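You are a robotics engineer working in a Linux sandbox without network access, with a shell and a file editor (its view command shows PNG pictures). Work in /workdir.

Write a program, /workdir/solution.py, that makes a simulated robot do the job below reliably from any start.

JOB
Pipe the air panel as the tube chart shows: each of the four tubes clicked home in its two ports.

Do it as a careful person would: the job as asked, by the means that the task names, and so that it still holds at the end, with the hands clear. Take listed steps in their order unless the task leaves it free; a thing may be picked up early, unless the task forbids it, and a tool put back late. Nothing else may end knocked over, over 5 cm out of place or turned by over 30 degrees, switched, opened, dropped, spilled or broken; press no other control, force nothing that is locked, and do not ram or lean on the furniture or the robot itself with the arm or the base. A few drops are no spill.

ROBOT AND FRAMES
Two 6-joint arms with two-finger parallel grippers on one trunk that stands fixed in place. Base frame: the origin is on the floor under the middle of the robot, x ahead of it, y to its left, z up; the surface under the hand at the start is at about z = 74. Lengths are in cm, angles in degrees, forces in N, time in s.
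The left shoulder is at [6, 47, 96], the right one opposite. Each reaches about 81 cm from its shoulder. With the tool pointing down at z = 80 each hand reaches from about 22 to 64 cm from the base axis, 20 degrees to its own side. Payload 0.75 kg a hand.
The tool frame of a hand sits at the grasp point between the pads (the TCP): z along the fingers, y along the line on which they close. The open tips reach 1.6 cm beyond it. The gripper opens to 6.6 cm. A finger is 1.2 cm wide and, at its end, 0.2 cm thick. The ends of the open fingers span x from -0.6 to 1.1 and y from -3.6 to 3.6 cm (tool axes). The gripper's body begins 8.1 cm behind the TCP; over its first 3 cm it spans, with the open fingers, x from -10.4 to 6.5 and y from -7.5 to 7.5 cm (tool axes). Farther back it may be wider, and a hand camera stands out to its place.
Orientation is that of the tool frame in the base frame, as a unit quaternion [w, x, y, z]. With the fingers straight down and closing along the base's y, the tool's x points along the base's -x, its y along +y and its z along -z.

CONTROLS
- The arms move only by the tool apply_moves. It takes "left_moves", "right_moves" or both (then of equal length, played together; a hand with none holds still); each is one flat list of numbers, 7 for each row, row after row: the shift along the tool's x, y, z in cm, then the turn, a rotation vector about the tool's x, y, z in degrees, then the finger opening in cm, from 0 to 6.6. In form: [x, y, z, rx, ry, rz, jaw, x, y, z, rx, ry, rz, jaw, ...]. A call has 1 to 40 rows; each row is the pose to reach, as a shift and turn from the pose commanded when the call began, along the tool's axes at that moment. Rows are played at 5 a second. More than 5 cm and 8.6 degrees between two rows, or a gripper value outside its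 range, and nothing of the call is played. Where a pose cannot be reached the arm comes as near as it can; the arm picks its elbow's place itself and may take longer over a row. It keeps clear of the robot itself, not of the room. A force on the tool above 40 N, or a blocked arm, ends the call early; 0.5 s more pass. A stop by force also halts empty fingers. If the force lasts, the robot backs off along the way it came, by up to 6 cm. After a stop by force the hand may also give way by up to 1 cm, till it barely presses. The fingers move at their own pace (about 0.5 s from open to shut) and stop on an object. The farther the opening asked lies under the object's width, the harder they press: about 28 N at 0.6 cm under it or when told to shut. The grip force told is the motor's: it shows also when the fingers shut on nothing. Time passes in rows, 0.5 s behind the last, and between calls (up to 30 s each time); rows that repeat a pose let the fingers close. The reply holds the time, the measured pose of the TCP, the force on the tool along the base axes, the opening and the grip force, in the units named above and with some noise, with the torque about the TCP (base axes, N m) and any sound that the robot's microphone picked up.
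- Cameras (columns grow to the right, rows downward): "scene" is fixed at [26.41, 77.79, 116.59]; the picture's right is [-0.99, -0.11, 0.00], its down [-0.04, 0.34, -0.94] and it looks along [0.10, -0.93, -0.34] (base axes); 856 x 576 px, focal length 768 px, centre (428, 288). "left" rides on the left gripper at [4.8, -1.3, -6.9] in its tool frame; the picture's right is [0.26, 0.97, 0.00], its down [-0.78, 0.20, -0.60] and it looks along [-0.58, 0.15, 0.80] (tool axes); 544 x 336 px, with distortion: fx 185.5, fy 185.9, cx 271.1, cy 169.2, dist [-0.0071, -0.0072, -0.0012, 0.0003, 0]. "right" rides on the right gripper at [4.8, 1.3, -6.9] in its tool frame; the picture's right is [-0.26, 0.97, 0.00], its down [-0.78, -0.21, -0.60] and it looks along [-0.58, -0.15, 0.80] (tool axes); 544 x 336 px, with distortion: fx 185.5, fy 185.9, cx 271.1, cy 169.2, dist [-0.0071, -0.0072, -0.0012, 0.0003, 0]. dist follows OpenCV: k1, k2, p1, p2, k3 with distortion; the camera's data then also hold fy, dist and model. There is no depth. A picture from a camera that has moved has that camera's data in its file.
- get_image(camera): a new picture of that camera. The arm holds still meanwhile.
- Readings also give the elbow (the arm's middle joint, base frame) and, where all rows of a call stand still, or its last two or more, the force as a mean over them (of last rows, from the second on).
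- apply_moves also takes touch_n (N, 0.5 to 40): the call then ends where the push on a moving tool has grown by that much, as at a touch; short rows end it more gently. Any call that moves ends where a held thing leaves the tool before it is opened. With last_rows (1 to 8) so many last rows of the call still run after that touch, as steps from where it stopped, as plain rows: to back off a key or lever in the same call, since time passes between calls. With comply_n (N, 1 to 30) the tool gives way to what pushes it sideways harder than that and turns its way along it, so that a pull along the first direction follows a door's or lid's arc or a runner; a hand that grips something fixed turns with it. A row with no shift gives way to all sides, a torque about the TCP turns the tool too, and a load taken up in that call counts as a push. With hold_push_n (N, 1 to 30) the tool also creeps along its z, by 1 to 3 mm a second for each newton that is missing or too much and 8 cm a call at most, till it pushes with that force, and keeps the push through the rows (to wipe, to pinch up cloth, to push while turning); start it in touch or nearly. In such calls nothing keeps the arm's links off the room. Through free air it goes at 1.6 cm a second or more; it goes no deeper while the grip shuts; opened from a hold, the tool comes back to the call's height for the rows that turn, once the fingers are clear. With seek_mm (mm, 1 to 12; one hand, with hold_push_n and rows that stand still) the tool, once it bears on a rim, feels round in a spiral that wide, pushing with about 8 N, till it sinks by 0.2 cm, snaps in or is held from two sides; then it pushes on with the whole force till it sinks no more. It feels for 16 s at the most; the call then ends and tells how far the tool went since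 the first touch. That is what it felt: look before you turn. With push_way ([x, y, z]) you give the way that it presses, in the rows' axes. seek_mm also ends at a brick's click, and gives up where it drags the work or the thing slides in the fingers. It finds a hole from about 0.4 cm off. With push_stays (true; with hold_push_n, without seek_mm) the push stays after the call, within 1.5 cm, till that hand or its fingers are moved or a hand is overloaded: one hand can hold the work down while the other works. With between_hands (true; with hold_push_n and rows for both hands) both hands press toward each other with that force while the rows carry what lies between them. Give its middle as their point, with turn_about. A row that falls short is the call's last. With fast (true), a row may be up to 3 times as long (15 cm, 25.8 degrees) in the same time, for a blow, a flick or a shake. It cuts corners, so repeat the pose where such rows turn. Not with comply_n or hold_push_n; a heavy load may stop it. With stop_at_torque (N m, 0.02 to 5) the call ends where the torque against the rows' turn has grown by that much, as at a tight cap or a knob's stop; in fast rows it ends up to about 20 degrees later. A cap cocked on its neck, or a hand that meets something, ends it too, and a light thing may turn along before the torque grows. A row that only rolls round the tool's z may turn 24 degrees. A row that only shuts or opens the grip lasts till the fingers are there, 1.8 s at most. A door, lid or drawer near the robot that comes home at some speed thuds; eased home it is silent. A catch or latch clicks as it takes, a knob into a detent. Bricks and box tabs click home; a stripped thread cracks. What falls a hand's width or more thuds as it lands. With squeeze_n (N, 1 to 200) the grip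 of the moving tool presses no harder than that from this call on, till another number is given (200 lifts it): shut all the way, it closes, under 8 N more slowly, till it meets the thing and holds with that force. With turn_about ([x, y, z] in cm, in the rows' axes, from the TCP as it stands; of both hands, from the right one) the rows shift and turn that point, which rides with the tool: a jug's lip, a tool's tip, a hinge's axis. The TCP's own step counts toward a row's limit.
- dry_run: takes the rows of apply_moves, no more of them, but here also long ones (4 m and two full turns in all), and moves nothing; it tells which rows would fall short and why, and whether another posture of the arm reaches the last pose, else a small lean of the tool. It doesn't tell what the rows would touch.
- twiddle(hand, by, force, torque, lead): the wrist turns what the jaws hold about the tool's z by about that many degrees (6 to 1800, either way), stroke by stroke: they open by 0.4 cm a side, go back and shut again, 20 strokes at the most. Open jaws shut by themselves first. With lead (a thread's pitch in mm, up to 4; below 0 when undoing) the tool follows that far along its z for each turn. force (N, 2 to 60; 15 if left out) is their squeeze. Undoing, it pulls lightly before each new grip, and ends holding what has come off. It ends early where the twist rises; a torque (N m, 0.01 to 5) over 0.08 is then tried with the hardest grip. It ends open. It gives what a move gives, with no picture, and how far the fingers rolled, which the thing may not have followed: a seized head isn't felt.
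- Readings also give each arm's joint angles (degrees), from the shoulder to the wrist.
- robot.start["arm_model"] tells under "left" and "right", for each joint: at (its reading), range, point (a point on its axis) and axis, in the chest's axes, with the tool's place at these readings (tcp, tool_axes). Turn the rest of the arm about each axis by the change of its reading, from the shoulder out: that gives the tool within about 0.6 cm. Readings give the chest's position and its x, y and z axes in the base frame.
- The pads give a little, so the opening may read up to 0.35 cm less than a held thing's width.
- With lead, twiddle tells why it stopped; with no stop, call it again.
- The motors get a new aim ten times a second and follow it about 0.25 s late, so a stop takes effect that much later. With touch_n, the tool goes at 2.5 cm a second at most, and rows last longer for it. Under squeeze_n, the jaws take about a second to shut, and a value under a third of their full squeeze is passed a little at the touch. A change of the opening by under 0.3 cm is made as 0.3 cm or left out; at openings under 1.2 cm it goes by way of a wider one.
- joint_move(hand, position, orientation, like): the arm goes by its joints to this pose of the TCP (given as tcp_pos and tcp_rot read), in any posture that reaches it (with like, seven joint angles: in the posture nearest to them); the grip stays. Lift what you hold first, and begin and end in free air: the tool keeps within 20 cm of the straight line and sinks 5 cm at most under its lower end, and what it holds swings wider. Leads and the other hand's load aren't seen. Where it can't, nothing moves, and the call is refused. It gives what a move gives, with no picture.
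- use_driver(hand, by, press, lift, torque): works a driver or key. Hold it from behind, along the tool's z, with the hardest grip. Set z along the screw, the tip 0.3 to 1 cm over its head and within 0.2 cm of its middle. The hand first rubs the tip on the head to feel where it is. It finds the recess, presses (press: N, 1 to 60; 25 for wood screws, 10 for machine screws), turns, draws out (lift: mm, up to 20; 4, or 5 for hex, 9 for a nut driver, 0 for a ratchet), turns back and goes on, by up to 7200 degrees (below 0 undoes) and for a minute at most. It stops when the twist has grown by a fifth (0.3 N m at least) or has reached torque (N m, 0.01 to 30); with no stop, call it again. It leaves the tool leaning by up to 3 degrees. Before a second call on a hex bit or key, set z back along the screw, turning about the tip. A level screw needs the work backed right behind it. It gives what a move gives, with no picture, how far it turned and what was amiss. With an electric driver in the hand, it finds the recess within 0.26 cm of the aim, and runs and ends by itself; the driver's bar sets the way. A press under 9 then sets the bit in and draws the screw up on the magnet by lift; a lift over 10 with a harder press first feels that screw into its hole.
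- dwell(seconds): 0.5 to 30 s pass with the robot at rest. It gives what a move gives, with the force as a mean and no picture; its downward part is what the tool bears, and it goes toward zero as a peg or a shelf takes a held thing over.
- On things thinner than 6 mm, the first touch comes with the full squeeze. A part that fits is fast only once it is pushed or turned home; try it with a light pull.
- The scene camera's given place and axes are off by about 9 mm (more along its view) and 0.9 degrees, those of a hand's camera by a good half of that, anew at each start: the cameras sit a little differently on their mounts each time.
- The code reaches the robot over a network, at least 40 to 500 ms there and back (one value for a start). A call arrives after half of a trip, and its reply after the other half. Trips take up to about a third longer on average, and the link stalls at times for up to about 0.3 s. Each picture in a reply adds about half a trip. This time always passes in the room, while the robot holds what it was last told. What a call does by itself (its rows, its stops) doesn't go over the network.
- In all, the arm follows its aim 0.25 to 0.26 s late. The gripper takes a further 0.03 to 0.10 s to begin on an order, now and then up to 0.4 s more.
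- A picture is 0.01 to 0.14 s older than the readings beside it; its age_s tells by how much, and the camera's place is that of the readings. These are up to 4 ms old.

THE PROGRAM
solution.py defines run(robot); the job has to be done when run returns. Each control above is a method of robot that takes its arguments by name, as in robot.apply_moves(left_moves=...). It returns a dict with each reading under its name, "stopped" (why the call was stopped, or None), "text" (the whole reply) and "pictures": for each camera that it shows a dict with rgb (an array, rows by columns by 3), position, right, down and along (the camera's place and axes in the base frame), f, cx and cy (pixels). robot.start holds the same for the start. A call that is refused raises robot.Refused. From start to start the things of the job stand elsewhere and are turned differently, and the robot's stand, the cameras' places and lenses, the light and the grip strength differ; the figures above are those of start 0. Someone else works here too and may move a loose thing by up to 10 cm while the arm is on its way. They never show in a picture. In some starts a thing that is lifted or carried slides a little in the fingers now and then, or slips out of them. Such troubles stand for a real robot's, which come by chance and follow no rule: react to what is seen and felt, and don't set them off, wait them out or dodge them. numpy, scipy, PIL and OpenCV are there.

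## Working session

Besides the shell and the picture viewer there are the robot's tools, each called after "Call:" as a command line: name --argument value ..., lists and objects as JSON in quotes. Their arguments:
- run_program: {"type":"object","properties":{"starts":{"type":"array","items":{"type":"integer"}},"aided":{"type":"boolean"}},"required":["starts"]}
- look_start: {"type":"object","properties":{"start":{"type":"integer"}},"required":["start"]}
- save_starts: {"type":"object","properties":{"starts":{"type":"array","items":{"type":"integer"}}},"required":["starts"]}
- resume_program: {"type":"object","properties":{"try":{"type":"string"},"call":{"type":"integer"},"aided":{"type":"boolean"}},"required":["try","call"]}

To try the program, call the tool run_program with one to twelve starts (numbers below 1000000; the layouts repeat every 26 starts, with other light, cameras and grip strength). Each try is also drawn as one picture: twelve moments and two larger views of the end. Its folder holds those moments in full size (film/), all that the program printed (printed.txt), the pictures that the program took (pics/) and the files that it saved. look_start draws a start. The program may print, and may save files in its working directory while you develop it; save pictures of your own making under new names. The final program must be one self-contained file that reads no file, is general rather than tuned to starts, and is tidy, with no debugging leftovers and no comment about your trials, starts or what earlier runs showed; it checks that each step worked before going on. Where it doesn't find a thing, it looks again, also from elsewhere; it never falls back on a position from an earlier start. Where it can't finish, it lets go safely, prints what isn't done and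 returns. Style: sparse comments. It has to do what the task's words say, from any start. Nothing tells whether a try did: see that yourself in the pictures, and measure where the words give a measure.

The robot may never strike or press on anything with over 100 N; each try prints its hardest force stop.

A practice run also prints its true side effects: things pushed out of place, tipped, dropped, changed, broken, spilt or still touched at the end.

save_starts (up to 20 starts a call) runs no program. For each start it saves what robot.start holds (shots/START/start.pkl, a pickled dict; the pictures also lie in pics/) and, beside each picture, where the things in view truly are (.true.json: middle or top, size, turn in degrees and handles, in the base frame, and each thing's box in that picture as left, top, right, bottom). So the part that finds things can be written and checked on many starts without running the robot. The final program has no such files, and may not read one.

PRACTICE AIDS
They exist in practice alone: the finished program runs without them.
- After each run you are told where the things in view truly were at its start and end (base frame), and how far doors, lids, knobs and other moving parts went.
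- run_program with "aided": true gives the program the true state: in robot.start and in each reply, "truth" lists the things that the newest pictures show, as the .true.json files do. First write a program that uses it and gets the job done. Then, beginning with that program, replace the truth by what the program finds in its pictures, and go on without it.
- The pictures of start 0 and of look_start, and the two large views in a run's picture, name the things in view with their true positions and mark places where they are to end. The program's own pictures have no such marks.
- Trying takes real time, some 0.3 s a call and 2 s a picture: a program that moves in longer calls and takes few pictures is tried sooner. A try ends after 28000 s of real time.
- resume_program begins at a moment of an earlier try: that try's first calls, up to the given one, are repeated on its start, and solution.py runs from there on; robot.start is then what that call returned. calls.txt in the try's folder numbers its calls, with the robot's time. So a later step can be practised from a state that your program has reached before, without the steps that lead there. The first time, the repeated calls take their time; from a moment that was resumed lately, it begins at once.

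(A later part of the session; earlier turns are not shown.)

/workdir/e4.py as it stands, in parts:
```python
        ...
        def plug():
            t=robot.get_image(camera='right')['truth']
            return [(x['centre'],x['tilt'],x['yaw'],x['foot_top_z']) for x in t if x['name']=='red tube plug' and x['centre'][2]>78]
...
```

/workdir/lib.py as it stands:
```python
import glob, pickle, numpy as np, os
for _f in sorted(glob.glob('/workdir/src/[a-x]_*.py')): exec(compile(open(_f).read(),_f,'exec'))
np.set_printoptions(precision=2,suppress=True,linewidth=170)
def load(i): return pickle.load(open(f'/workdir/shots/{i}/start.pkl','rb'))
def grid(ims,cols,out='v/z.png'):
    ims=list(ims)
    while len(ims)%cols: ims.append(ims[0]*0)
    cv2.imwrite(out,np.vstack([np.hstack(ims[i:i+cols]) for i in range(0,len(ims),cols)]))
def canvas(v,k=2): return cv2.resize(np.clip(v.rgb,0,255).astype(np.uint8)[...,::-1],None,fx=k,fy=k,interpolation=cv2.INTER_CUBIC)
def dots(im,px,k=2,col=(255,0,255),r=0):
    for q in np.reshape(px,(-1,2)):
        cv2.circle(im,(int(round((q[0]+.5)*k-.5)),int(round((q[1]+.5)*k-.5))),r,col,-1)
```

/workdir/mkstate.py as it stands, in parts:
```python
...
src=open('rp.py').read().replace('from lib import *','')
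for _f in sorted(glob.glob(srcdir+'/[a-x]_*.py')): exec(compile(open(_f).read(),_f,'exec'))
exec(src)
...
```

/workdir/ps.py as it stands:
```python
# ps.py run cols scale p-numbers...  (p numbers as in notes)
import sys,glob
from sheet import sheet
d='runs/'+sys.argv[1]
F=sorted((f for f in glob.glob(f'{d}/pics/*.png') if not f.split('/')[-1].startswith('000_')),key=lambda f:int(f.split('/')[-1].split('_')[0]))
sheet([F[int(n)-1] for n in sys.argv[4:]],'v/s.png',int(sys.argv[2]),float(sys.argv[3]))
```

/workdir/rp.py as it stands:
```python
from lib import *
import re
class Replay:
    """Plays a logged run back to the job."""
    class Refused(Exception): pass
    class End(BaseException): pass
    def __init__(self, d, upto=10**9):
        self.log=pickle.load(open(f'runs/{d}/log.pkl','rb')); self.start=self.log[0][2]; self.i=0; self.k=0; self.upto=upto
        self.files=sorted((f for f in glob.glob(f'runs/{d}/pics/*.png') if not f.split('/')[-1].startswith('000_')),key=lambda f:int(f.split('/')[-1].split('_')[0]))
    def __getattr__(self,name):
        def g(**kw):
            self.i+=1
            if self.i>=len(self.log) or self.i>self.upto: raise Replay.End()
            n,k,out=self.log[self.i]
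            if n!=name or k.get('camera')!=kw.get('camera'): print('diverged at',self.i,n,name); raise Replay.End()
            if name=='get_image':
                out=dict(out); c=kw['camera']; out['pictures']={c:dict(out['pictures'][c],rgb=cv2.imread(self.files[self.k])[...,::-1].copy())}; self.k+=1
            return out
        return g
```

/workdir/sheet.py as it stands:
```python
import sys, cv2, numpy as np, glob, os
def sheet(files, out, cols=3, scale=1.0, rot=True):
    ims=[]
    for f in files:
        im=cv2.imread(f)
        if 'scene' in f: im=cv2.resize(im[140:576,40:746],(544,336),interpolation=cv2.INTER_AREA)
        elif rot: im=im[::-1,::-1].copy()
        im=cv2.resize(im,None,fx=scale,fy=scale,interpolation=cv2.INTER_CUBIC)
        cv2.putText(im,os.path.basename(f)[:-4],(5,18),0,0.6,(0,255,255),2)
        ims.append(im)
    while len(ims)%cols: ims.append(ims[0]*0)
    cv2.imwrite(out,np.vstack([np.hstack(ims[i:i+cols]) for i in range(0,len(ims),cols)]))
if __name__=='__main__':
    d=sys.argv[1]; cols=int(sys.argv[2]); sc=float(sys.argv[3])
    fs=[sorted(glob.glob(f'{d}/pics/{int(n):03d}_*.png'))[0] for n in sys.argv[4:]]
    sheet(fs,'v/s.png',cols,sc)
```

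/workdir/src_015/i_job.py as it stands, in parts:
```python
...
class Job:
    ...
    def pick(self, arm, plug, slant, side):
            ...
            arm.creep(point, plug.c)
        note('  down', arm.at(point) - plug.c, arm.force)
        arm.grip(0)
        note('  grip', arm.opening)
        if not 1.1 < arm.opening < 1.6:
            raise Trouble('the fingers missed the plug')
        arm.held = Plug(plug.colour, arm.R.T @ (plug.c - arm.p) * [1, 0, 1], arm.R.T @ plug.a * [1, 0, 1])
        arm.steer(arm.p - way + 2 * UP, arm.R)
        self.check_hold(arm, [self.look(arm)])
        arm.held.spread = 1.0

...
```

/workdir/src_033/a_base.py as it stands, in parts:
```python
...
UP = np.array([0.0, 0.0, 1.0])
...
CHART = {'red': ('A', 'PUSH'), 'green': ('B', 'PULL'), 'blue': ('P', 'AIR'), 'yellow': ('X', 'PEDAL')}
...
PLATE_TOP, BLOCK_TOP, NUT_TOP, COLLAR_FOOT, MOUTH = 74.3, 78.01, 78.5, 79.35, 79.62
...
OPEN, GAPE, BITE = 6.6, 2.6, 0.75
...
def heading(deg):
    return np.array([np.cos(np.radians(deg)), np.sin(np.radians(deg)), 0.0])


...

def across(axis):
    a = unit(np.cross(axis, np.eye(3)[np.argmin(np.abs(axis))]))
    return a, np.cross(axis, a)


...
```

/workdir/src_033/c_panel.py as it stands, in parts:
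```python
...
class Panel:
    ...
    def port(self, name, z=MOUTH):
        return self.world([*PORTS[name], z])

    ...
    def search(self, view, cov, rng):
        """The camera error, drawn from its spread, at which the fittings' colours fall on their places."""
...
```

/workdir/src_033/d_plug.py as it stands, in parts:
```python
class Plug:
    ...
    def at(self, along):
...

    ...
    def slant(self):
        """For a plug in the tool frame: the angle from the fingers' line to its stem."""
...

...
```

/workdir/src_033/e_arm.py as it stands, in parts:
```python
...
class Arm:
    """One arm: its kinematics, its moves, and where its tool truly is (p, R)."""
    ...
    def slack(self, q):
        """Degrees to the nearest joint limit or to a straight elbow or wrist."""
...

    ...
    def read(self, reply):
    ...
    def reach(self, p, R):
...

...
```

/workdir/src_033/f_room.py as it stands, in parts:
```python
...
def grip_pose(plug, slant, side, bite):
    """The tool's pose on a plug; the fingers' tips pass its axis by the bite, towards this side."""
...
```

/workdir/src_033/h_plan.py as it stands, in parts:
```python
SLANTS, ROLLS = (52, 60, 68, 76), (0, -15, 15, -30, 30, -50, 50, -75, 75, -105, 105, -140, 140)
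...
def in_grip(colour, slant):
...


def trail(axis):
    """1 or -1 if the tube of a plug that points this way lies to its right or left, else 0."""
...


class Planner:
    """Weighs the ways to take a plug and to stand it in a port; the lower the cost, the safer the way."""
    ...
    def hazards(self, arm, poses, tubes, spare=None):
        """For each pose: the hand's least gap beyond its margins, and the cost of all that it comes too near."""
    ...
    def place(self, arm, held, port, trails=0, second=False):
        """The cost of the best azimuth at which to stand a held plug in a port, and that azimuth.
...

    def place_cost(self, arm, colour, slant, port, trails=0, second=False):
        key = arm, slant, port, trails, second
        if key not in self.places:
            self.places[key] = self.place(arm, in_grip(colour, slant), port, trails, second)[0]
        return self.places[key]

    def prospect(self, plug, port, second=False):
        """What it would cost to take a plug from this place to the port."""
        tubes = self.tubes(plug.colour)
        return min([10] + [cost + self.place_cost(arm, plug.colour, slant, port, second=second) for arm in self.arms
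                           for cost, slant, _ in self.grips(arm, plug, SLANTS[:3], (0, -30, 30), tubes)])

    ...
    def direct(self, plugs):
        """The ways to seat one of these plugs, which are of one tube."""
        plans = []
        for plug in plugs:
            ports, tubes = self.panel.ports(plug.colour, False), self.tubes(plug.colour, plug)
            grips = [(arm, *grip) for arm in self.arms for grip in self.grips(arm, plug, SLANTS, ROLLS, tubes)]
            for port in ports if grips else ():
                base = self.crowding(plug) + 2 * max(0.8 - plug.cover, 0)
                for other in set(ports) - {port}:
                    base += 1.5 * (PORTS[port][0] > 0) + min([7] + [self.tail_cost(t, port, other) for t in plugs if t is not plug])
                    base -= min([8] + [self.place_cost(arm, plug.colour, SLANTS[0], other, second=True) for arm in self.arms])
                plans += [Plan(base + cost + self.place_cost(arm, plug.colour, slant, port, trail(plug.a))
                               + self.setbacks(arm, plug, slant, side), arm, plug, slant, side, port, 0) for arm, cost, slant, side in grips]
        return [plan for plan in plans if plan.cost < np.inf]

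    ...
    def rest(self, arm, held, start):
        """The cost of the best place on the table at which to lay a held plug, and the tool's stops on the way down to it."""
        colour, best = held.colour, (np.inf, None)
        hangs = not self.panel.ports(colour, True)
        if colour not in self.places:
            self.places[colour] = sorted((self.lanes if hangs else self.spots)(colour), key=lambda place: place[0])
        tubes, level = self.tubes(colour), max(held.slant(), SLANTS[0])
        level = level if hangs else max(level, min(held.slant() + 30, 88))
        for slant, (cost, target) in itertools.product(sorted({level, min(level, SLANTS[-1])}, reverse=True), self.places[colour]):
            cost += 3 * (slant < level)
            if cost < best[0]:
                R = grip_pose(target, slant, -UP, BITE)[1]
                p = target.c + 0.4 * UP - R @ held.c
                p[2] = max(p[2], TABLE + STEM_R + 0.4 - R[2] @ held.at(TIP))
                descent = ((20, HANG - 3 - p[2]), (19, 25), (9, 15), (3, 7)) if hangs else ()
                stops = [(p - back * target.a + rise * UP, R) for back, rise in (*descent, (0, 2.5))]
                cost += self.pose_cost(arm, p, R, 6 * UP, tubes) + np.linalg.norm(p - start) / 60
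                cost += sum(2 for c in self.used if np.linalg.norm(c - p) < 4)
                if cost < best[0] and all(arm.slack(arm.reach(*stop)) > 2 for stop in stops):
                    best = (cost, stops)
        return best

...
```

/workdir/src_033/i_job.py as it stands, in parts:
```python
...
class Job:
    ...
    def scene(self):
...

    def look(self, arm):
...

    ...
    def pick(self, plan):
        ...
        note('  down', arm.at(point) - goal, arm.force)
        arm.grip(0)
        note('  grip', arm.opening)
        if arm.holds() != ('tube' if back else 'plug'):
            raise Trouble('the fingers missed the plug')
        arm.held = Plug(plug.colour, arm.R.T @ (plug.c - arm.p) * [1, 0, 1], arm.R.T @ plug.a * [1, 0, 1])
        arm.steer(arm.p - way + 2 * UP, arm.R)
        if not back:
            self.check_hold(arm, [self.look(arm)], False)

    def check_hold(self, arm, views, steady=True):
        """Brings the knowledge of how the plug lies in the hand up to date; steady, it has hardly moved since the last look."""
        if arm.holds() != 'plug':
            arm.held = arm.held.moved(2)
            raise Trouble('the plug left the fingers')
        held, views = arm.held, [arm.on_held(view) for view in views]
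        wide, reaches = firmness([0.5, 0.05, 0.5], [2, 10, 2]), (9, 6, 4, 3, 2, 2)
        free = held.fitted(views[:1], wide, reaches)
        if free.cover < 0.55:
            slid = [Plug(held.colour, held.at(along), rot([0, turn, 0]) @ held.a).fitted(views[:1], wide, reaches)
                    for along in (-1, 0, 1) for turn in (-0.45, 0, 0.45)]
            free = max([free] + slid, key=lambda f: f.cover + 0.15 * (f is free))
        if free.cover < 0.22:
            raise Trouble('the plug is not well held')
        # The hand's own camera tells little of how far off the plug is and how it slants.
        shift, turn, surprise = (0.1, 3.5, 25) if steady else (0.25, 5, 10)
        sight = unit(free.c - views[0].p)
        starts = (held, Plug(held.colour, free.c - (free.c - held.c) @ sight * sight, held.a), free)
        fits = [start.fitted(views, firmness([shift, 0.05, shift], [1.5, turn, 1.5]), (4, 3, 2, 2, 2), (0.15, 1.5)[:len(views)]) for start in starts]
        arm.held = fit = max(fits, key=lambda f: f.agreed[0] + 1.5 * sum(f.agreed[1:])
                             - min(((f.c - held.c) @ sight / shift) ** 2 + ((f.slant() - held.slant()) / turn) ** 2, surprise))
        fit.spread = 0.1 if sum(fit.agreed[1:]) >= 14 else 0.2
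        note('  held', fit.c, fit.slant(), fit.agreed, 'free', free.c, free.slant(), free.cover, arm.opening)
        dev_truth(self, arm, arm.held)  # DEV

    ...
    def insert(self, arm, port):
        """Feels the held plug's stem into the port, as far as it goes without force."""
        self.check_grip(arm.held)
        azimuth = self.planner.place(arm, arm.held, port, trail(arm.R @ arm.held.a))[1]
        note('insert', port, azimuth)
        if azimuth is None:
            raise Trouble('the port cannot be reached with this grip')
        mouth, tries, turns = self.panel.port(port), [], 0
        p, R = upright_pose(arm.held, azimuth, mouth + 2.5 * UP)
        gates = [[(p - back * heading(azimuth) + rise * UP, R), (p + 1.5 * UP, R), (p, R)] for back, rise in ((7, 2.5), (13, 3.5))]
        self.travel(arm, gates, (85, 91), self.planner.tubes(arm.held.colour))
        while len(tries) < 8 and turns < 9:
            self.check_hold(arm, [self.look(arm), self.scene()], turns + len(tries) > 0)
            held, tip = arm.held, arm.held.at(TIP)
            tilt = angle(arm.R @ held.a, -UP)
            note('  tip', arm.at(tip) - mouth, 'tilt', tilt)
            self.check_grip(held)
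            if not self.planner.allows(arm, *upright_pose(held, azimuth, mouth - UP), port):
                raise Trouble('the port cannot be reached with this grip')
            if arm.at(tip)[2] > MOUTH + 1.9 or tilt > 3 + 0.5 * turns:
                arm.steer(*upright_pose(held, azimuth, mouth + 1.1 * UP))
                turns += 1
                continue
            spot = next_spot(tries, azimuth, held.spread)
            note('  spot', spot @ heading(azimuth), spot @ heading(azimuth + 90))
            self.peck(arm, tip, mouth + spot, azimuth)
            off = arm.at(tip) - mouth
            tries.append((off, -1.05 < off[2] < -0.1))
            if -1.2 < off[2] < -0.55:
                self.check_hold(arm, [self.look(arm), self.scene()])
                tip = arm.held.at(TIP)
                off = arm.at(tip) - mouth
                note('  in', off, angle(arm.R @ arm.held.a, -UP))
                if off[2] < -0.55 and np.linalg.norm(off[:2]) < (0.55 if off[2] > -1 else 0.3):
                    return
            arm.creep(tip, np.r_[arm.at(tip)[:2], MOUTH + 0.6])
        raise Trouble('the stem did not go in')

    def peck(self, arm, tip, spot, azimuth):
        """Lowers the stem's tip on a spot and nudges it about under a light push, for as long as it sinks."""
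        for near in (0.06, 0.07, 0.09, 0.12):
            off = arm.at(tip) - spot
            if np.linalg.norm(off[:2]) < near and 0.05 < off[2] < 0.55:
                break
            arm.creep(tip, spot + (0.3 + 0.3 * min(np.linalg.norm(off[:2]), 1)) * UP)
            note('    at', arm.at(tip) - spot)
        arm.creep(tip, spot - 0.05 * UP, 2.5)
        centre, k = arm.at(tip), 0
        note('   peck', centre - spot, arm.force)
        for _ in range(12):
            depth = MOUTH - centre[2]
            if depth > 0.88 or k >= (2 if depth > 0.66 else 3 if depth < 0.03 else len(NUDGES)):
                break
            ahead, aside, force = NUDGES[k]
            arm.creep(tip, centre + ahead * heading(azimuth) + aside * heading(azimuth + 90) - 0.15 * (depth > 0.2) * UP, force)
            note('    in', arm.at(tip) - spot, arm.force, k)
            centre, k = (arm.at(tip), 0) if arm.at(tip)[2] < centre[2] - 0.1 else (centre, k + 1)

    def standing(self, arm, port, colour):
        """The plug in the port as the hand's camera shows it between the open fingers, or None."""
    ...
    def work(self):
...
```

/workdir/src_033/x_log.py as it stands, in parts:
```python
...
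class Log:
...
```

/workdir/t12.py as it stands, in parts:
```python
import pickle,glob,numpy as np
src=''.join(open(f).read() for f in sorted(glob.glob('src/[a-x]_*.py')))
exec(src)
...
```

```bash
cd /workdir && f=runs/033_start327/notes.txt; awk '$1<=123 || ($1>=167 && $1<=300)' $f | grep -E '====|!!!!|held|insert|found red|lay|tip|plug \[' | cut -c1-170 | head -60; python3 ps.py 033_start327 3 0.75 31 32 33 36 37 38 41 42 43
```

```text
  0 p0   0s found red ([37.21 30.46 74.76] [-0.06 1.00 -0.00] 1.98) ([39.67 -0.58 74.76] [0.19 -0.98 -0.00] 1.06)
  1 p0   0s ==== pipe left red [37.21 30.46 74.76] 52 [0.00 0.00 -1.00] A 2.76 0
  6 p1  19s   plug [37.31 30.63 74.60] [-0.08 1.00 0.00] 0.93 off [-2.06 -0.20 3.31] [0.69 0.64 1.19]
  8 p2  23s   plug [37.34 30.60 74.64] [-0.08 1.00 0.00] 0.91 off [-0.23 -0.12 0.01] [-0.09 0.29 -0.29]
 13 p3  32s   held [0.32 0.04 1.35] 51.51 [69] free [0.30 0.05 1.40] 50.98 0.79 1.36
 13 p3  32s insert A -75
 17 p5  42s   held [0.34 0.02 1.29] 54.05 [62, 29] free [0.32 0.02 1.33] 51.50 0.69 1.36
 17 p5  42s   tip [-0.27 0.50 2.47] tilt 2.99
 20 p7  46s   held [0.36 0.01 1.27] 53.92 [62, 28] free [0.32 0.03 1.34] 51.67 0.68 1.36
 20 p7  46s   tip [-0.16 0.21 0.57] tilt 0.74
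 31 p9  71s   held [0.33 0.03 1.28] 53.27 [57, 32] free [0.32 0.03 1.35] 51.34 0.66 1.36
 51 p14 110s found red ([42.64 -7.23 75.14] [-0.92 0.08 -0.37] 1.37)
 52 p14 110s ==== pipe right red [42.64 -7.23 75.14] 68 [0.37 -0.03 -0.93] PUSH 6.10 0
 57 p15 119s   plug [42.65 -7.18 75.12] [-0.90 0.21 -0.38] 0.89 off [-2.08 -0.07 3.38] [2.55 -0.25 -7.35]
 59 p16 123s   plug [42.55 -7.13 75.13] [-0.90 0.21 -0.39] 0.95 off [0.17 0.13 0.00] [0.36 -0.13 -0.18]
 64 p17 132s   held [0.35 -0.01 0.98] 69.20 [71] free [0.34 -0.02 1.00] 69.94 0.81 1.36
 64 p17 132s insert PUSH 65
 66 p17 135s     ['stopped in row 5 (right hand): the held thing left the tool; the commanded pose is now the measured one']
 66 p17 135s !!!! trouble stopped in row 5 (right hand): the held thing left the tool; the commanded pose is now the measured one
 84 p23 153s found red ([42.42 -11.71 75.37] [-0.89 -0.23 -0.39] 2.62)
 85 p23 153s ==== pipe right red [42.42 -11.71 75.37] 52 [0.30 0.34 -0.89] PUSH 5.93 0
 90 p24 165s   plug [42.33 -11.77 75.43] [-0.87 -0.29 -0.40] 0.89 off [-2.02 0.44 2.11] [0.01 -1.24 3.15]
 92 p25 168s   plug [42.31 -11.74 75.48] [-0.87 -0.29 -0.40] 0.90 off [-0.56 0.32 -1.27] [0.65 -1.47 0.69]
 94 p26 171s   plug [42.31 -11.72 75.42] [-0.87 -0.29 -0.40] 0.92 off [-0.29 0.13 -0.43] [0.80 -0.85 -0.06]
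 99 p27 180s   held [0.56 -0.01 0.69] 50.81 [70] free [0.56 -0.01 0.69] 50.78 0.76 1.34
 99 p27 180s insert PUSH 60
103 p29 188s   held [0.59 0.01 0.65] 49.78 [54, 13] free [0.59 -0.01 0.62] 49.04 0.58 1.34
103 p29 188s   tip [-0.21 -0.97 0.68] tilt 1.08
121 p31 236s   held [0.57 0.00 0.64] 49.77 [28, 15] free [0.54 -0.02 0.64] 37.87 0.46 1.36
121 p31 236s   tip [-0.24 -0.58 -0.45] tilt 1.42
167 p43 328s found red ([61.30 -7.42 75.54] [0.48 -0.74 -0.47] 0.47)
175 p46 338s found red ([61.21 -6.98 75.76] [0.57 -0.62 -0.54] 0.64)
183 p49 354s found red ([61.32 -7.33 75.62] [0.60 -0.60 -0.53] 0.41)
191 p52 373s found red ([61.21 -7.49 75.70] [0.79 0.11 -0.60] 0.62)
192 p52 373s ==== pipe right red [61.21 -7.49 75.70] 40 [-0.59 0.42 -0.69] None 17.13 5.50
197 p53 387s   plug [61.25 -7.49 75.65] [0.80 0.14 -0.58] 0.94 off [-1.99 -1.12 1.39] [2.19 -2.71 1.95]
199 p54 390s   plug [61.24 -7.55 75.71] [0.80 0.13 -0.59] 0.93 off [-0.02 0.08 0.07] [-0.32 0.34 0.05]
203 p54 400s lay [40.02 -6.12 79.95] [0.08 -0.86 -0.50]
217 p58 421s found red ([40.20 -12.44 75.74] [0.31 -0.66 -0.68] 1.21)
218 p58 421s ==== pipe right red [40.20 -12.44 75.74] 60 [-0.28 0.62 -0.73] PUSH 8.30 0
223 p59 434s   plug [40.30 -12.50 75.63] [0.32 -0.66 -0.68] 0.82 off [-1.86 -0.33 2.54] [0.91 -0.86 0.60]
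225 p60 437s   plug [40.30 -12.56 75.69] [0.33 -0.66 -0.67] 0.79 off [0.10 -0.13 0.00] [-0.09 -0.32 -0.33]
230 p61 446s   held [0.42 -0.01 1.09] 61.21 [54] free [0.54 0.01 0.97] 70.40 0.65 1.36
230 p61 446s insert PUSH 65
234 p63 453s   held [0.41 0.00 1.05] 68.46 [46, 4] free [0.52 0.01 0.97] 66.71 0.52 1.36
234 p63 453s   tip [-0.47 -0.87 0.87] tilt 8.62
237 p65 459s   held [0.43 0.01 1.08] 68.61 [35, 0] free [0.41 0.01 1.14] 70.70 0.35 1.36
237 p65 459s   tip [0.16 -0.20 0.36] tilt 0.45
252 p67 498s   held [0.44 0.00 1.07] 68.90 [44, 0] free [0.39 0.00 1.07] 75.99 0.46 1.36
252 p67 498s   tip [0.15 0.13 0.94] tilt 0.60
269 p69 543s   held [0.38 -0.00 1.03] 68.80 [42, 0] free [0.39 0.00 1.01] 66.88 0.47 1.36
291 p74 584s ==== pipe left blue [34.30 -11.78 74.76] 60 [0.00 0.00 -1.00] P 2.96 0
296 p75 599s   plug [34.31 -11.83 74.97] [-0.04 -1.00 0.00] 0.93 off [-1.38 0.69 2.61] [-0.66 0.83 2.19]
298 p76 602s   plug [34.32 -11.84 74.97] [-0.04 -1.00 0.00] 0.88 off [0.42 0.26 -0.47] [-0.31 -0.12 0.23]
```

View /workdir/v/s.png

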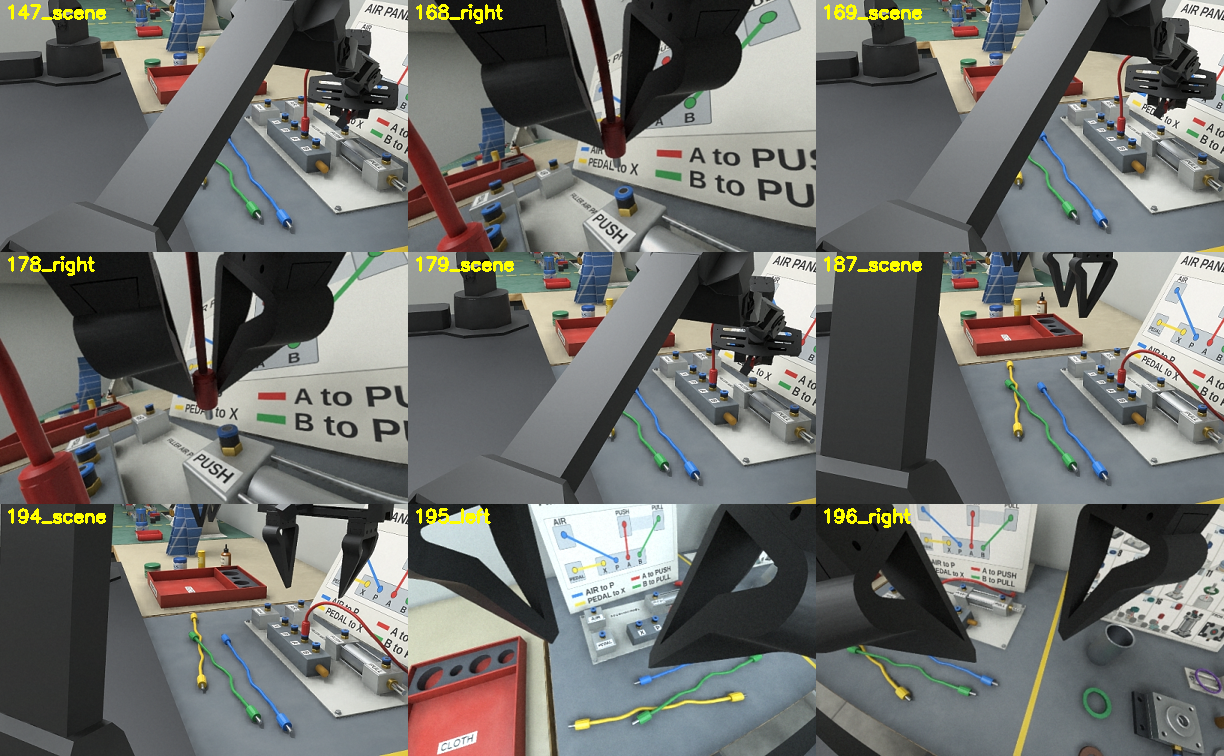

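```bash
cd /workdir && cat > u4.py <<'E'
from rp import *
robot=Log(Replay('033_start327',150)); job=Job(robot)
orig=Planner.rest
def rest(self,arm,held,start):
    r=orig(self,arm,held,start)
    if len(robot.items)-1==150:
        print('held',held.c,held.slant(),r[0],len(self.places[held.colour]))
        tubes=self.tubes(held.colour)
        for cost,t in self.places[held.colour][:40]:
            R=grip_pose(t,58,-UP,BITE)[1]; p=t.c+0.4*UP-R@held.c
            print('%.1f'%cost,t.c,t.a,'slack %.1f %.1f'%(arm.slack(arm.reach(p,R)),arm.slack(arm.reach(p+6*UP,R))),arm.reach(p,R),self.hazards(arm,[(p,R)],tubes))
    return r
Planner.rest=rest
try: job.work()
except Replay.End: pass
E
time python3 u4.py | cut -c1-200
```

```text
red tube: stopped in row 5 (right hand): the held thing left the tool; the commanded pose is now the measured one
red tube: the plug has slid in the fingers
held [ 0.51 -0.02  0.66] 28.254224320726404 inf 45
2.4 [32.22 19.4  74.76] [-0.77  0.64  0.  ] slack -90.0 -90.0 None (array([-1.34]), array([6.56]))
2.4 [34.62 21.81 74.76] [-0.64  0.77  0.  ] slack -90.0 -90.0 None (array([-1.34]), array([6.56]))
2.7 [28.83  0.2  74.76] [-0.94 -0.34  0.  ] slack -90.0 -90.0 None (array([-0.82]), array([4.49]))
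2.9 [37.41 23.76 74.76] [-0.09  1.    0.  ] slack -90.0 -90.0 None (array([0.38]), array([0.]))
2.9 [34.62 21.81 74.76] [-0.26  0.97  0.  ] slack -90.0 -90.0 None (array([0.38]), array([0.]))
2.9 [32.22 19.4  74.76] [-0.42  0.91  0.  ] slack -90.0 -90.0 None (array([0.38]), array([0.]))
3.0 [40.49 25.19 74.76] [0.09 1.   0.  ] slack -90.0 -90.0 None (array([0.38]), array([0.]))
3.2 [ 37.41 -10.02  74.76] [-0.09 -1.    0.  ] slack -0.9 5.4 [ 54.69  70.93  34.25 -13.19 106.11 -31.13] (array([0.38]), array([0.]))
3.6 [ 40.49 -11.45  74.76] [ 0.09 -1.    0.  ] slack 1.3 7.6 [ 53.    68.74  38.76 -18.27 100.41 -41.18] (array([0.38]), array([0.]))
3.7 [27.96  3.48 74.76] [-0.97  0.26  0.  ] slack 0.3 6.6 [53.86 69.72 36.7  32.46 89.88 62.16] (array([-0.77]), array([4.28]))
3.8 [28.83  0.2  74.76] [-0.71 -0.71  0.  ] slack -90.0 -90.0 None (array([0.38]), array([0.]))
3.9 [34.62 -8.07 74.76] [-0.26 -0.97  0.  ] slack -6.1 0.5 [ 56.23  76.11  23.68  -7.69 113.91 -20.89] (array([0.38]), array([0.]))
4.0 [27.96  3.48 74.76] [-0.98 -0.17  0.  ] slack -90.0 -90.0 None (array([-0.8]), array([4.4]))
4.0 [28.83  0.2  74.76] [-1.    0.09  0.  ] slack 1.6 7.9 [52.13 68.38 39.46 29.22 93.93 51.62] (array([-0.9]), array([4.79]))
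4.4 [37.41 23.76 74.76] [-0.5   0.87  0.  ] slack -90.0 -90.0 None (array([-1.69]), array([7.98]))
4.7 [32.22 -5.66 74.76] [-0.77 -0.64  0.  ] slack -90.0 -90.0 None (array([-1.34]), array([6.56]))
4.8 [27.96  3.48 74.76] [-0.82 -0.57  0.  ] slack -90.0 -90.0 None (array([0.17]), array([0.51]))
4.8 [27.66  6.87 74.76] [-0.91 -0.42  0.  ] slack -90.0 -90.0 None (array([-0.27]), array([2.29]))
5.0 [30.27 -2.88 74.76] [-0.87 -0.5   0.  ] slack -90.0 -90.0 None (array([-1.24]), array([6.18]))
5.1 [28.83 13.54 74.76] [-0.94  0.34  0.  ] slack -90.0 -90.0 None (array([-0.82]), array([4.49]))
5.3 [27.96 10.26 74.76] [-0.98  0.17  0.  ] slack -90.0 -90.0 None (array([-0.78]), array([4.33]))
5.3 [32.22 -5.66 74.76] [-0.42 -0.91  0.  ] slack -90.0 -90.0 None (array([0.38]), array([0.]))
5.4 [27.66  6.87 74.76] [-1.  0.  0.] slack -90.0 -90.0 None (array([-0.56]), array([3.44]))
5.4 [32.22 19.4  74.76] [-0.97  0.26  0.  ] slack -90.0 -90.0 None (array([-1.51]), array([7.23]))
5.4 [37.41 23.76 74.76] [-0.82  0.57  0.  ] slack -90.0 -90.0 None (array([-1.34]), array([6.56]))
5.4 [30.27 16.62 74.76] [-0.57  0.82  0.  ] slack -90.0 -90.0 None (array([0.38]), array([0.]))
5.6 [30.27 -2.88 74.76] [-0.57 -0.82  0.  ] slack -90.0 -90.0 None (array([0.38]), array([0.]))
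6.0 [27.96 10.26 74.76] [-0.82  0.57  0.  ] slack -90.0 -90.0 None (array([0.09]), array([0.84]))
6.1 [27.66  6.87 74.76] [-0.91  0.42  0.  ] slack -3.1 3.3 [55.47 73.06 29.86 34.48 87.1  73.65] (array([-0.3]), array([2.39]))
6.2 [27.96 10.26 74.76] [-0.97 -0.26  0.  ] slack -90.0 -90.0 None (array([-0.7]), array([4.02]))
6.2 [28.83 13.54 74.76] [-1.   -0.09  0.  ] slack -90.0 -90.0 None (array([-0.82]), array([4.49]))
6.9 [28.83 13.54 74.76] [-0.71  0.71  0.  ] slack -90.0 -90.0 None (array([0.38]), array([0.]))
7.0 [30.27 16.62 74.76] [-0.87  0.5   0.  ] slack -90.0 -90.0 None (array([-1.17]), array([5.9]))
8.3 [ 37.41 -10.02  74.76] [-0.82 -0.57  0.  ] slack -90.0 -90.0 None (array([-1.34]), array([6.56]))
9.3 [ 37.41 -10.02  74.76] [-0.5  -0.87  0.  ] slack -90.0 -90.0 None (array([-1.68]), array([7.9]))
9.3 [32.22 -5.66 74.76] [-0.97 -0.26  0.  ] slack -0.1 6.2 [ 48.65  70.09  35.96  20.24 104.09  31.49] (array([-1.34]), array([6.56]))
9.7 [30.27 16.62 74.76] [-1.    0.09  0.  ] slack -90.0 -90.0 None (array([-1.92]), array([8.86]))
10.0 [40.49 25.19 74.76] [-0.34  0.94  0.  ] slack -90.0 -90.0 None (array([-1.34]), array([6.56]))
10.0 [ 40.49 -11.45  74.76] [-0.34 -0.94  0.  ] slack -90.0 -90.0 None (array([-1.34]), array([6.56]))
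10.0 [34.62 -8.07 74.76] [-0.64 -0.77  0.  ] slack -90.0 -90.0 None (array([-1.34]), array([6.58]))
real	0m22.434s
user	0m22.340s
sys	0m0.202s
```

```bash
cd /workdir && awk '($1>=99 && $1<=123) || ($1>=234 && $1<=272)' runs/033_start327/notes.txt | grep -v 'look\|path' | cut -c1-130; cat > u5.py <<'E'
import glob,re,numpy as np,collections
# per peck: largest sideways drift, and whether it ended in the port
R=[]
for f in sorted(glob.glob('runs/0[23]*/notes.txt')):
    if int(f[5:8]) not in (24,26,29,30,31,33): continue
    cur=None
    for l in open(f):
        m=re.search(r'   (peck| in) \[(.*?)\]',l)
        if m and m[1]=='peck': cur=dict(f=f[5:17],call=l.split()[0],P=[],ok=False); R.append(cur)
        if m and cur is not None: cur['P'].append(np.array(m[2].split(),float))
        if 'stands' in l and cur is not None: cur['ok']=True; cur=None
        if '====' in l: cur=None
d=np.array([np.linalg.norm(np.array(r['P'])[:,:2],axis=1).max() for r in R]); ok=np.array([r['ok'] for r in R])
for lo,hi in((0,.2),(.2,.3),(.3,.4),(.4,.5),(.5,.6),(.6,.7),(.7,.8),(.8,1),(1,9)):
    m=(d>=lo)&(d<hi); print(lo,hi,m.sum(),ok[m].sum())
E
python3 u5.py
```

```text
 99 p27 180s   held [0.56 -0.01 0.69] 50.81 [70] free [0.56 -0.01 0.69] 50.78 0.76 1.34
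 99 p27 180s insert PUSH 60
103 p29 188s   held [0.59 0.01 0.65] 49.78 [54, 13] free [0.59 -0.01 0.62] 49.04 0.58 1.34
103 p29 188s   tip [-0.21 -0.97 0.68] tilt 1.08
103 p29 188s   spot 0.00 0.00
104 p29 192s     at [0.12 -0.03 0.35]
105 p29 194s     at [-0.07 0.02 0.22]
106 p29 198s    peck [0.04 -0.11 -0.13] [1.30 3.40 2.60]
107 p29 200s     in [0.02 -0.08 -0.17] [4.20 3.90 6.10] 0
108 p29 204s     in [-0.11 -0.36 -0.32] [7.90 7.90 -0.20] 1
109 p29 207s     in [-0.12 -0.40 -0.33] [-2.70 -2.10 7.30] 0
110 p29 210s     in [-0.18 -0.51 -0.34] [4.80 4.20 0.70] 1
111 p29 213s     in [-0.13 -0.46 -0.37] [-6.70 -5.90 9.00] 2
112 p29 216s     in [-0.09 -0.43 -0.39] [-1.60 -2.10 7.20] 3
113 p29 219s     in [-0.08 -0.41 -0.41] [-0.90 -1.80 8.40] 4
114 p29 222s     in [-0.09 -0.38 -0.48] [0.10 -0.30 7.60] 5
115 p29 225s     in [-0.08 -0.37 -0.49] [-1.70 -1.20 7.30] 0
116 p29 228s     in [-0.18 -0.45 -0.48] [8.70 9.90 -0.50] 1
117 p29 231s     in [-0.15 -0.45 -0.48] [-5.20 -5.70 8.10] 2
118 p29 234s     in [-0.16 -0.45 -0.48] [-3.40 -4.40 8.80] 3
121 p31 236s   held [0.57 0.00 0.64] 49.77 [28, 15] free [0.54 -0.02 0.64] 37.87 0.46 1.36
121 p31 236s   tip [-0.24 -0.58 -0.45] tilt 1.42
121 p31 236s   spot 0.00 0.00
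122 p31 240s     at [-0.24 -0.60 -0.41]
123 p31 242s     at [-0.23 0.33 0.65]
234 p63 453s   held [0.41 0.00 1.05] 68.46 [46, 4] free [0.52 0.01 0.97] 66.71 0.52 1.36
234 p63 453s   tip [-0.47 -0.87 0.87] tilt 8.62
237 p65 459s   held [0.43 0.01 1.08] 68.61 [35, 0] free [0.41 0.01 1.14] 70.70 0.35 1.36
237 p65 459s   tip [0.16 -0.20 0.36] tilt 0.45
237 p65 459s   spot 0.00 0.00
238 p65 463s     at [-0.15 0.14 0.40]
239 p65 465s     at [-0.01 0.02 0.43]
240 p65 468s    peck [0.04 -0.02 -0.14] [-2.90 -2.40 4.10]
241 p65 471s     in [0.04 0.02 -0.16] [1.60 2.00 4.80] 0
242 p65 474s     in [-0.06 -0.12 -0.17] [7.50 6.60 -1.90] 1
243 p65 477s     in [0.03 -0.01 -0.41] [-6.20 -7.00 6.20] 2
244 p65 480s     in [0.04 0.00 -0.42] [-4.80 -6.00 8.20] 0
245 p65 483s     in [0.03 0.01 -0.43] [7.00 6.60 -1.10] 1
246 p65 486s     in [0.11 0.10 -0.47] [-7.50 -6.30 8.50] 2
247 p65 489s     in [0.08 0.07 -0.45] [6.90 6.40 0.40] 3
248 p65 492s     in [0.07 0.07 -0.48] [0.10 -0.60 7.40] 4
249 p65 495s     in [0.01 0.03 -0.50] [5.30 4.70 1.40] 5
252 p67 498s   held [0.44 0.00 1.07] 68.90 [44, 0] free [0.39 0.00 1.07] 75.99 0.46 1.36
252 p67 498s   tip [0.15 0.13 0.94] tilt 0.60
252 p67 498s   spot 0.00 0.00
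253 p67 502s     at [0.10 0.04 0.56]
254 p67 504s     at [-0.02 -0.01 0.23]
255 p67 507s    peck [0.00 0.02 -0.13] [-1.20 -0.80 2.30]
256 p67 510s     in [0.01 0.03 -0.18] [1.60 1.40 7.40] 0
257 p67 513s     in [-0.01 0.00 -0.17] [6.80 7.20 -0.20] 1
258 p67 516s     in [0.04 0.02 -0.41] [-4.40 -5.00 7.30] 2
259 p67 518s     in [0.06 0.04 -0.45] [-5.20 -4.90 9.40] 0
260 p67 522s     in [-0.02 -0.06 -0.46] [5.70 5.70 -0.40] 1
261 p67 525s     in [0.07 0.07 -0.52] [-6.50 -8.20 8.90] 2
262 p67 528s     in [0.11 0.14 -0.53] [-5.50 -5.60 8.40] 0
263 p67 531s     in [0.04 0.07 -0.51] [7.40 7.50 0.20] 1
264 p67 534s     in [0.17 0.24 -0.56] [-5.80 -5.90 8.60] 2
265 p67 537s     in [0.07 0.16 -0.52] [3.70 4.20 2.40] 3
266 p67 540s     in [0.11 0.16 -0.54] [-1.00 -1.20 9.90] 4
267 p67 543s     in [0.02 0.06 -0.73] [0.90 2.10 11.00] 5
269 p69 543s   held [0.38 -0.00 1.03] 68.80 [42, 0] free [0.39 0.00 1.01] 66.88 0.47 1.36
269 p69 543s   in [0.04 0.03 -0.65] 0.86
0 0.2 471 428
0.2 0.3 63 41
0.3 0.4 23 12
0.4 0.5 6 0
0.5 0.6 3 0
0.6 0.7 1 0
0.7 0.8 1 0
0.8 1 0 0
1 9 1 0
```

```bash
cd /workdir && python3 - <<'E'
def sub(p,old,new):
    s=open(p).read(); assert s.count(old)==1,(p,old,s.count(old)); open(p,'w').write(s.replace(old,new))
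sub('src/a_base.py','''def across(axis):''','''def swing(a, b):
    """Degrees from a to b about the vertical."""
    return np.degrees(np.arctan2(np.cross(a, b)[2], a[:2] @ b[:2]))


def across(axis):''')
P='src/h_plan.py'
sub(P,'''    def place_cost(self, arm, colour, slant, port, trails=0, second=False):
        key = arm, slant, port, trails, second
        if key not in self.places:
            self.places[key] = self.place(arm, in_grip(colour, slant), port, trails, second)[0]
        return self.places[key]
''','''    def planned_place(self, arm, colour, slant, port, trails=0, second=False):
        key = arm, slant, port, trails, second
        if key not in self.places:
            self.places[key] = self.place(arm, in_grip(colour, slant), port, trails, second)
        return self.places[key]

    def carry_cost(self, arm, plug, slant, port, trails=0, second=False):
        """The cost of standing a lying plug in a port. A tube whose second end is twisted by most of a turn curls up."""
        cost, azimuth = self.planned_place(arm, plug.colour, slant, port, trails, second)
        other, = set(CHART[plug.colour]) - {port}
        if azimuth is not None and (second or other in self.panel.filled):
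            foot = self.panel.port(other)
            twist = azimuth - swing(heading(0), -plug.a) - 2 * swing(plug.c - foot, self.panel.port(port) - foot)
            cost += min(max(abs(twist) - 250, 0) / 9, 8)
        return cost
''')
sub(P,"cost + self.place_cost(arm, plug.colour, slant, port, second=second) for","cost + self.carry_cost(arm, plug, slant, port, second=second) for")
sub(P,"[self.place_cost(arm, plug.colour, SLANTS[0], other, second=True) for","[self.planned_place(arm, plug.colour, SLANTS[0], other, second=True)[0] for")
sub(P,"self.place_cost(arm, plug.colour, slant, port, trail(plug.a))","self.carry_cost(arm, plug, slant, port, trail(plug.a))")
sub(P,'''itertools.product(sorted({level, min(level, SLANTS[-1])}, reverse=True), self.places[colour]):
            cost += 3 * (slant < level)''','''itertools.product((level, SLANTS[-1], 90), self.places[colour]):
            cost += abs(slant - level) / 6''')
J='src/i_job.py'
sub(J,"mouth, tries, turns = self.panel.port(port), [], 0","mouth, tries, turns, steady = self.panel.port(port), [], 0, False")
sub(J,"[self.look(arm), self.scene()], turns + len(tries) > 0)","[self.look(arm), self.scene()], steady)")
sub(J,"                turns += 1\n","                turns, steady = turns + 1, True\n")
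sub(J,"            self.peck(arm, tip, mouth + spot, azimuth)\n","            steady = self.peck(arm, tip, mouth + spot, azimuth)\n")
sub(J,"            if -1.2 < off[2] < -0.55:\n                self.check_hold(arm, [self.look(arm), self.scene()])","            if -1.2 < off[2] < -0.55:\n                self.check_hold(arm, [self.look(arm), self.scene()], steady)")
sub(J,'''"""Lowers the stem's tip on a spot and nudges it about under a light push, for as long as it sinks."""''','''"""Lowers the stem's tip on a spot and nudges it about under a light push while it sinks. Tells whether it kept to the spot."""''')
sub(J,'''            depth = MOUTH - centre[2]
            if depth > 0.88''','''            if np.linalg.norm((arm.at(tip) - spot)[:2]) > 0.42:
                return False
            depth = MOUTH - centre[2]
            if depth > 0.88''')
sub(J,'''centre[2] - 0.1 else (centre, k + 1)
''','''centre[2] - 0.1 else (centre, k + 1)
        return True
''')
sub(J,"def check_hold(self, arm, views, steady=True):","def check_hold(self, arm, views, steady=False):")
s=open(J).read().replace("self.check_hold(arm, [self.look(arm)], False)","self.check_hold(arm, [self.look(arm)])"); open(J,'w').write(s)
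E
grep -n 'check_hold\|place_cost' src/*.py; cat > u6.py <<'E'
# the choice that the new planner makes at a logged moment:  u6.py srcdir run call
import sys,glob,time
srcdir,d,upto=sys.argv[1],sys.argv[2],int(sys.argv[3])
import numpy as np
np.set_printoptions(precision=2,suppress=True,linewidth=170)
for _f in sorted(glob.glob(srcdir+'/[a-x]_*.py')): exec(compile(open(_f).read(),_f,'exec'))
exec(open('rp.py').read().replace('from lib import *',''))
New={}
for _f in sorted(glob.glob('src/[a-x]_*.py')): exec(compile(open(_f).read(),_f,'exec'),New)
robot=Log(Replay(d,upto)); job=Job(robot)
orig=Job.choose
def choose(self,views,loose):
    old=self.planner; n=len(robot.items)-1
    new=New['Planner'](self.panel,self.arms,old.eye); new.failures,new.used=old.failures,old.used
    self.planner=new; can=Arm.can; Arm.can=lambda *a:True
    t=time.time(); b=orig(self,views,loose); t=time.time()-t
    self.planner=old; Arm.can=can
    a=orig(self,views,loose)
    f=lambda p:p and (p.arm.side,p.plug.colour,p.plug.c[:2].round(0).tolist(),p.slant,p.port,p.back)
    if f(a)!=f(b): print(d,n,'old',f(a),'%.1f'%a.cost,'new',f(b),'%.1f'%b.cost,'%.0fs'%t,flush=True)
    return a
Job.choose=choose
try: job.work()
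except Replay.End: pass
E
(python3 u6.py src_033 033_start333 9999; python3 u6.py src_033 033_start334 9999) 2>&1 | grep -v 'tube:' & (python3 u6.py src_031 031_start323 9999; python3 u6.py src_033 033_start327 9999; ) 2>&1 | grep -v 'tube:'; wait
```

```text
src/i_job.py:230:            self.check_hold(arm, [self.look(arm)])
src/i_job.py:232:    def check_hold(self, arm, views, steady=False):
src/i_job.py:278:                self.check_hold(arm, [self.look(arm)])
src/i_job.py:308:            self.check_hold(arm, [self.look(arm), self.scene()], steady)
src/i_job.py:325:                self.check_hold(arm, [self.look(arm), self.scene()], steady)
033_start333 30 old ('right', 'red', [34.0, -29.0], 52, 'A', 0) 2.7 new ('right', 'red', [34.0, -29.0], 52, 'PUSH', 0) 4.1 2s
033_start333 80 old ('right', 'red', [39.0, 7.0], 76, 'PUSH', 0) 4.1 new ('left', 'red', [39.0, 7.0], 60, 'PUSH', 0) 7.0 0s
033_start333 134 old ('right', 'green', [30.0, -28.0], 52, 'B', 0) 2.3 new ('right', 'blue', [33.0, -21.0], 60, 'P', 0) 3.7 3s
033_start333 354 old ('left', 'yellow', [30.0, 16.0], 52, 'PEDAL', 0) 4.5 new ('left', 'yellow', [25.0, -15.0], 52, 'PEDAL', 0) 4.0 2s
033_start334 330 old ('right', 'green', [26.0, -27.0], 52, 'B', 0) 3.5 new ('right', 'green', [31.0, 4.0], 60, 'B', 0) 3.8 4s
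033_start334 385 old ('right', 'green', [36.0, 7.0], 68, 'PULL', 0) 4.6 new ('left', 'green', [36.0, 7.0], 52, None, 0) 9.0 2s
033_start334 499 old ('left', 'yellow', [34.0, 28.0], 60, 'X', 0) 2.7 new ('left', 'yellow', [34.0, 28.0], 52, None, 0) 6.7 1s
031_start323 0 old ('right', 'yellow', [38.0, -10.0], 52, None, 0) 7.4 new ('left', 'yellow', [38.0, -10.0], 52, None, 0) 7.1 4s
031_start323 207 old ('right', 'green', [25.0, -22.0], 60, 'B', 0) 4.3 new ('right', 'green', [30.0, 9.0], 60, 'B', 0) 4.3 3s
031_start323 519 old ('left', 'yellow', [46.0, 31.0], 76, 'X', 0) 4.9 new ('left', 'yellow', [46.0, 31.0], 68, 'X', 0) 12.1 1s
033_start327 0 old ('left', 'red', [37.0, 30.0], 52, 'A', 0) 2.8 new ('left', 'red', [37.0, 30.0], 52, 'PUSH', 0) 4.1 2s
```

```bash
cd /workdir && cat >> u3.py <<'E'
import collections
D=collections.defaultdict(list)
for T,d,c,b,psi in rows: D[c['col'],c['first'],c['port'],c['side']].append((T,bool(c['tr']),c['pecks']))
for k in sorted(D): v=np.array(D[k],float); print(k,len(v),'trouble',int(v[:,1].sum()),'T %.0f..%.0f'%(v[:,0].min(),v[:,0].max()),'pecks %.2f'%v[v[:,2]>0,2].mean())
D=collections.defaultdict(list)
for c in out:
    if c['first'] and c['port']=='None': D['relay after',c['first']].append(bool(c['tr']))
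    if c['first'] and 'az' not in c and c['port']!='None': D['pick failed after',c['first']].append(1)
    if not c['first'] and 'az' in c: D['first',c['port']].append(bool(c['tr']))
for k in sorted(D): print(k,len(D[k]),sum(D[k]))
E
python3 u3.py | tail -n +45
```

```text
('blue', 'AIR', 'P', 'left') 1 trouble 0 T -187..-187 pecks 1.00
('blue', 'P', 'AIR', 'left') 61 trouble 3 T 41..298 pecks 1.14
('green', 'B', 'PULL', 'left') 1 trouble 1 T -376..-376 pecks 1.00
('green', 'B', 'PULL', 'right') 60 trouble 1 T -359..-64 pecks 1.10
('red', 'A', 'PUSH', 'left') 16 trouble 0 T 137..205 pecks 1.69
('red', 'A', 'PUSH', 'right') 50 trouble 7 T -383..302 pecks 1.26
('red', 'PUSH', 'A', 'right') 1 trouble 0 T 133..133 pecks 1.00
('yellow', 'PEDAL', 'X', 'left') 42 trouble 4 T -345..-22 pecks 1.61
('yellow', 'PEDAL', 'X', 'right') 11 trouble 1 T -205..-39 pecks 1.27
('yellow', 'X', 'PEDAL', 'left') 9 trouble 0 T 13..243 pecks 1.00
('first', 'A') 60 1
('first', 'AIR') 1 0
('first', 'B') 62 2
('first', 'P') 65 6
('first', 'PEDAL') 51 1
('first', 'PUSH') 1 0
('first', 'X') 10 1
('pick failed after', 'A') 6 6
('pick failed after', 'B') 2 2
('pick failed after', 'P') 3 3
('pick failed after', 'PEDAL') 6 6
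('pick failed after', 'X') 2 2
('relay after', 'A') 2 0
('relay after', 'P') 3 0
('relay after', 'PEDAL') 4 1
('relay after', 'PULL') 2 2
```

```bash
cd /workdir && sed -i 's/base += 1.5 \* (PORTS\[port\]\[0\] > 0)/base += 3.5 * (PORTS[port][0] > 0)/' src/h_plan.py && grep -n 'PORTS\[port\]\[0\]' src/h_plan.py && ./mk.sh main.py && rm -rf src_034 && cp -r src src_034 && python3 fin.py /tmp/final_try.py
```

```text
172:                    base += 3.5 * (PORTS[port][0] > 0) + min([7] + [self.tail_cost(t, port, other) for t in plugs if t is not plug])
1735 lines
```

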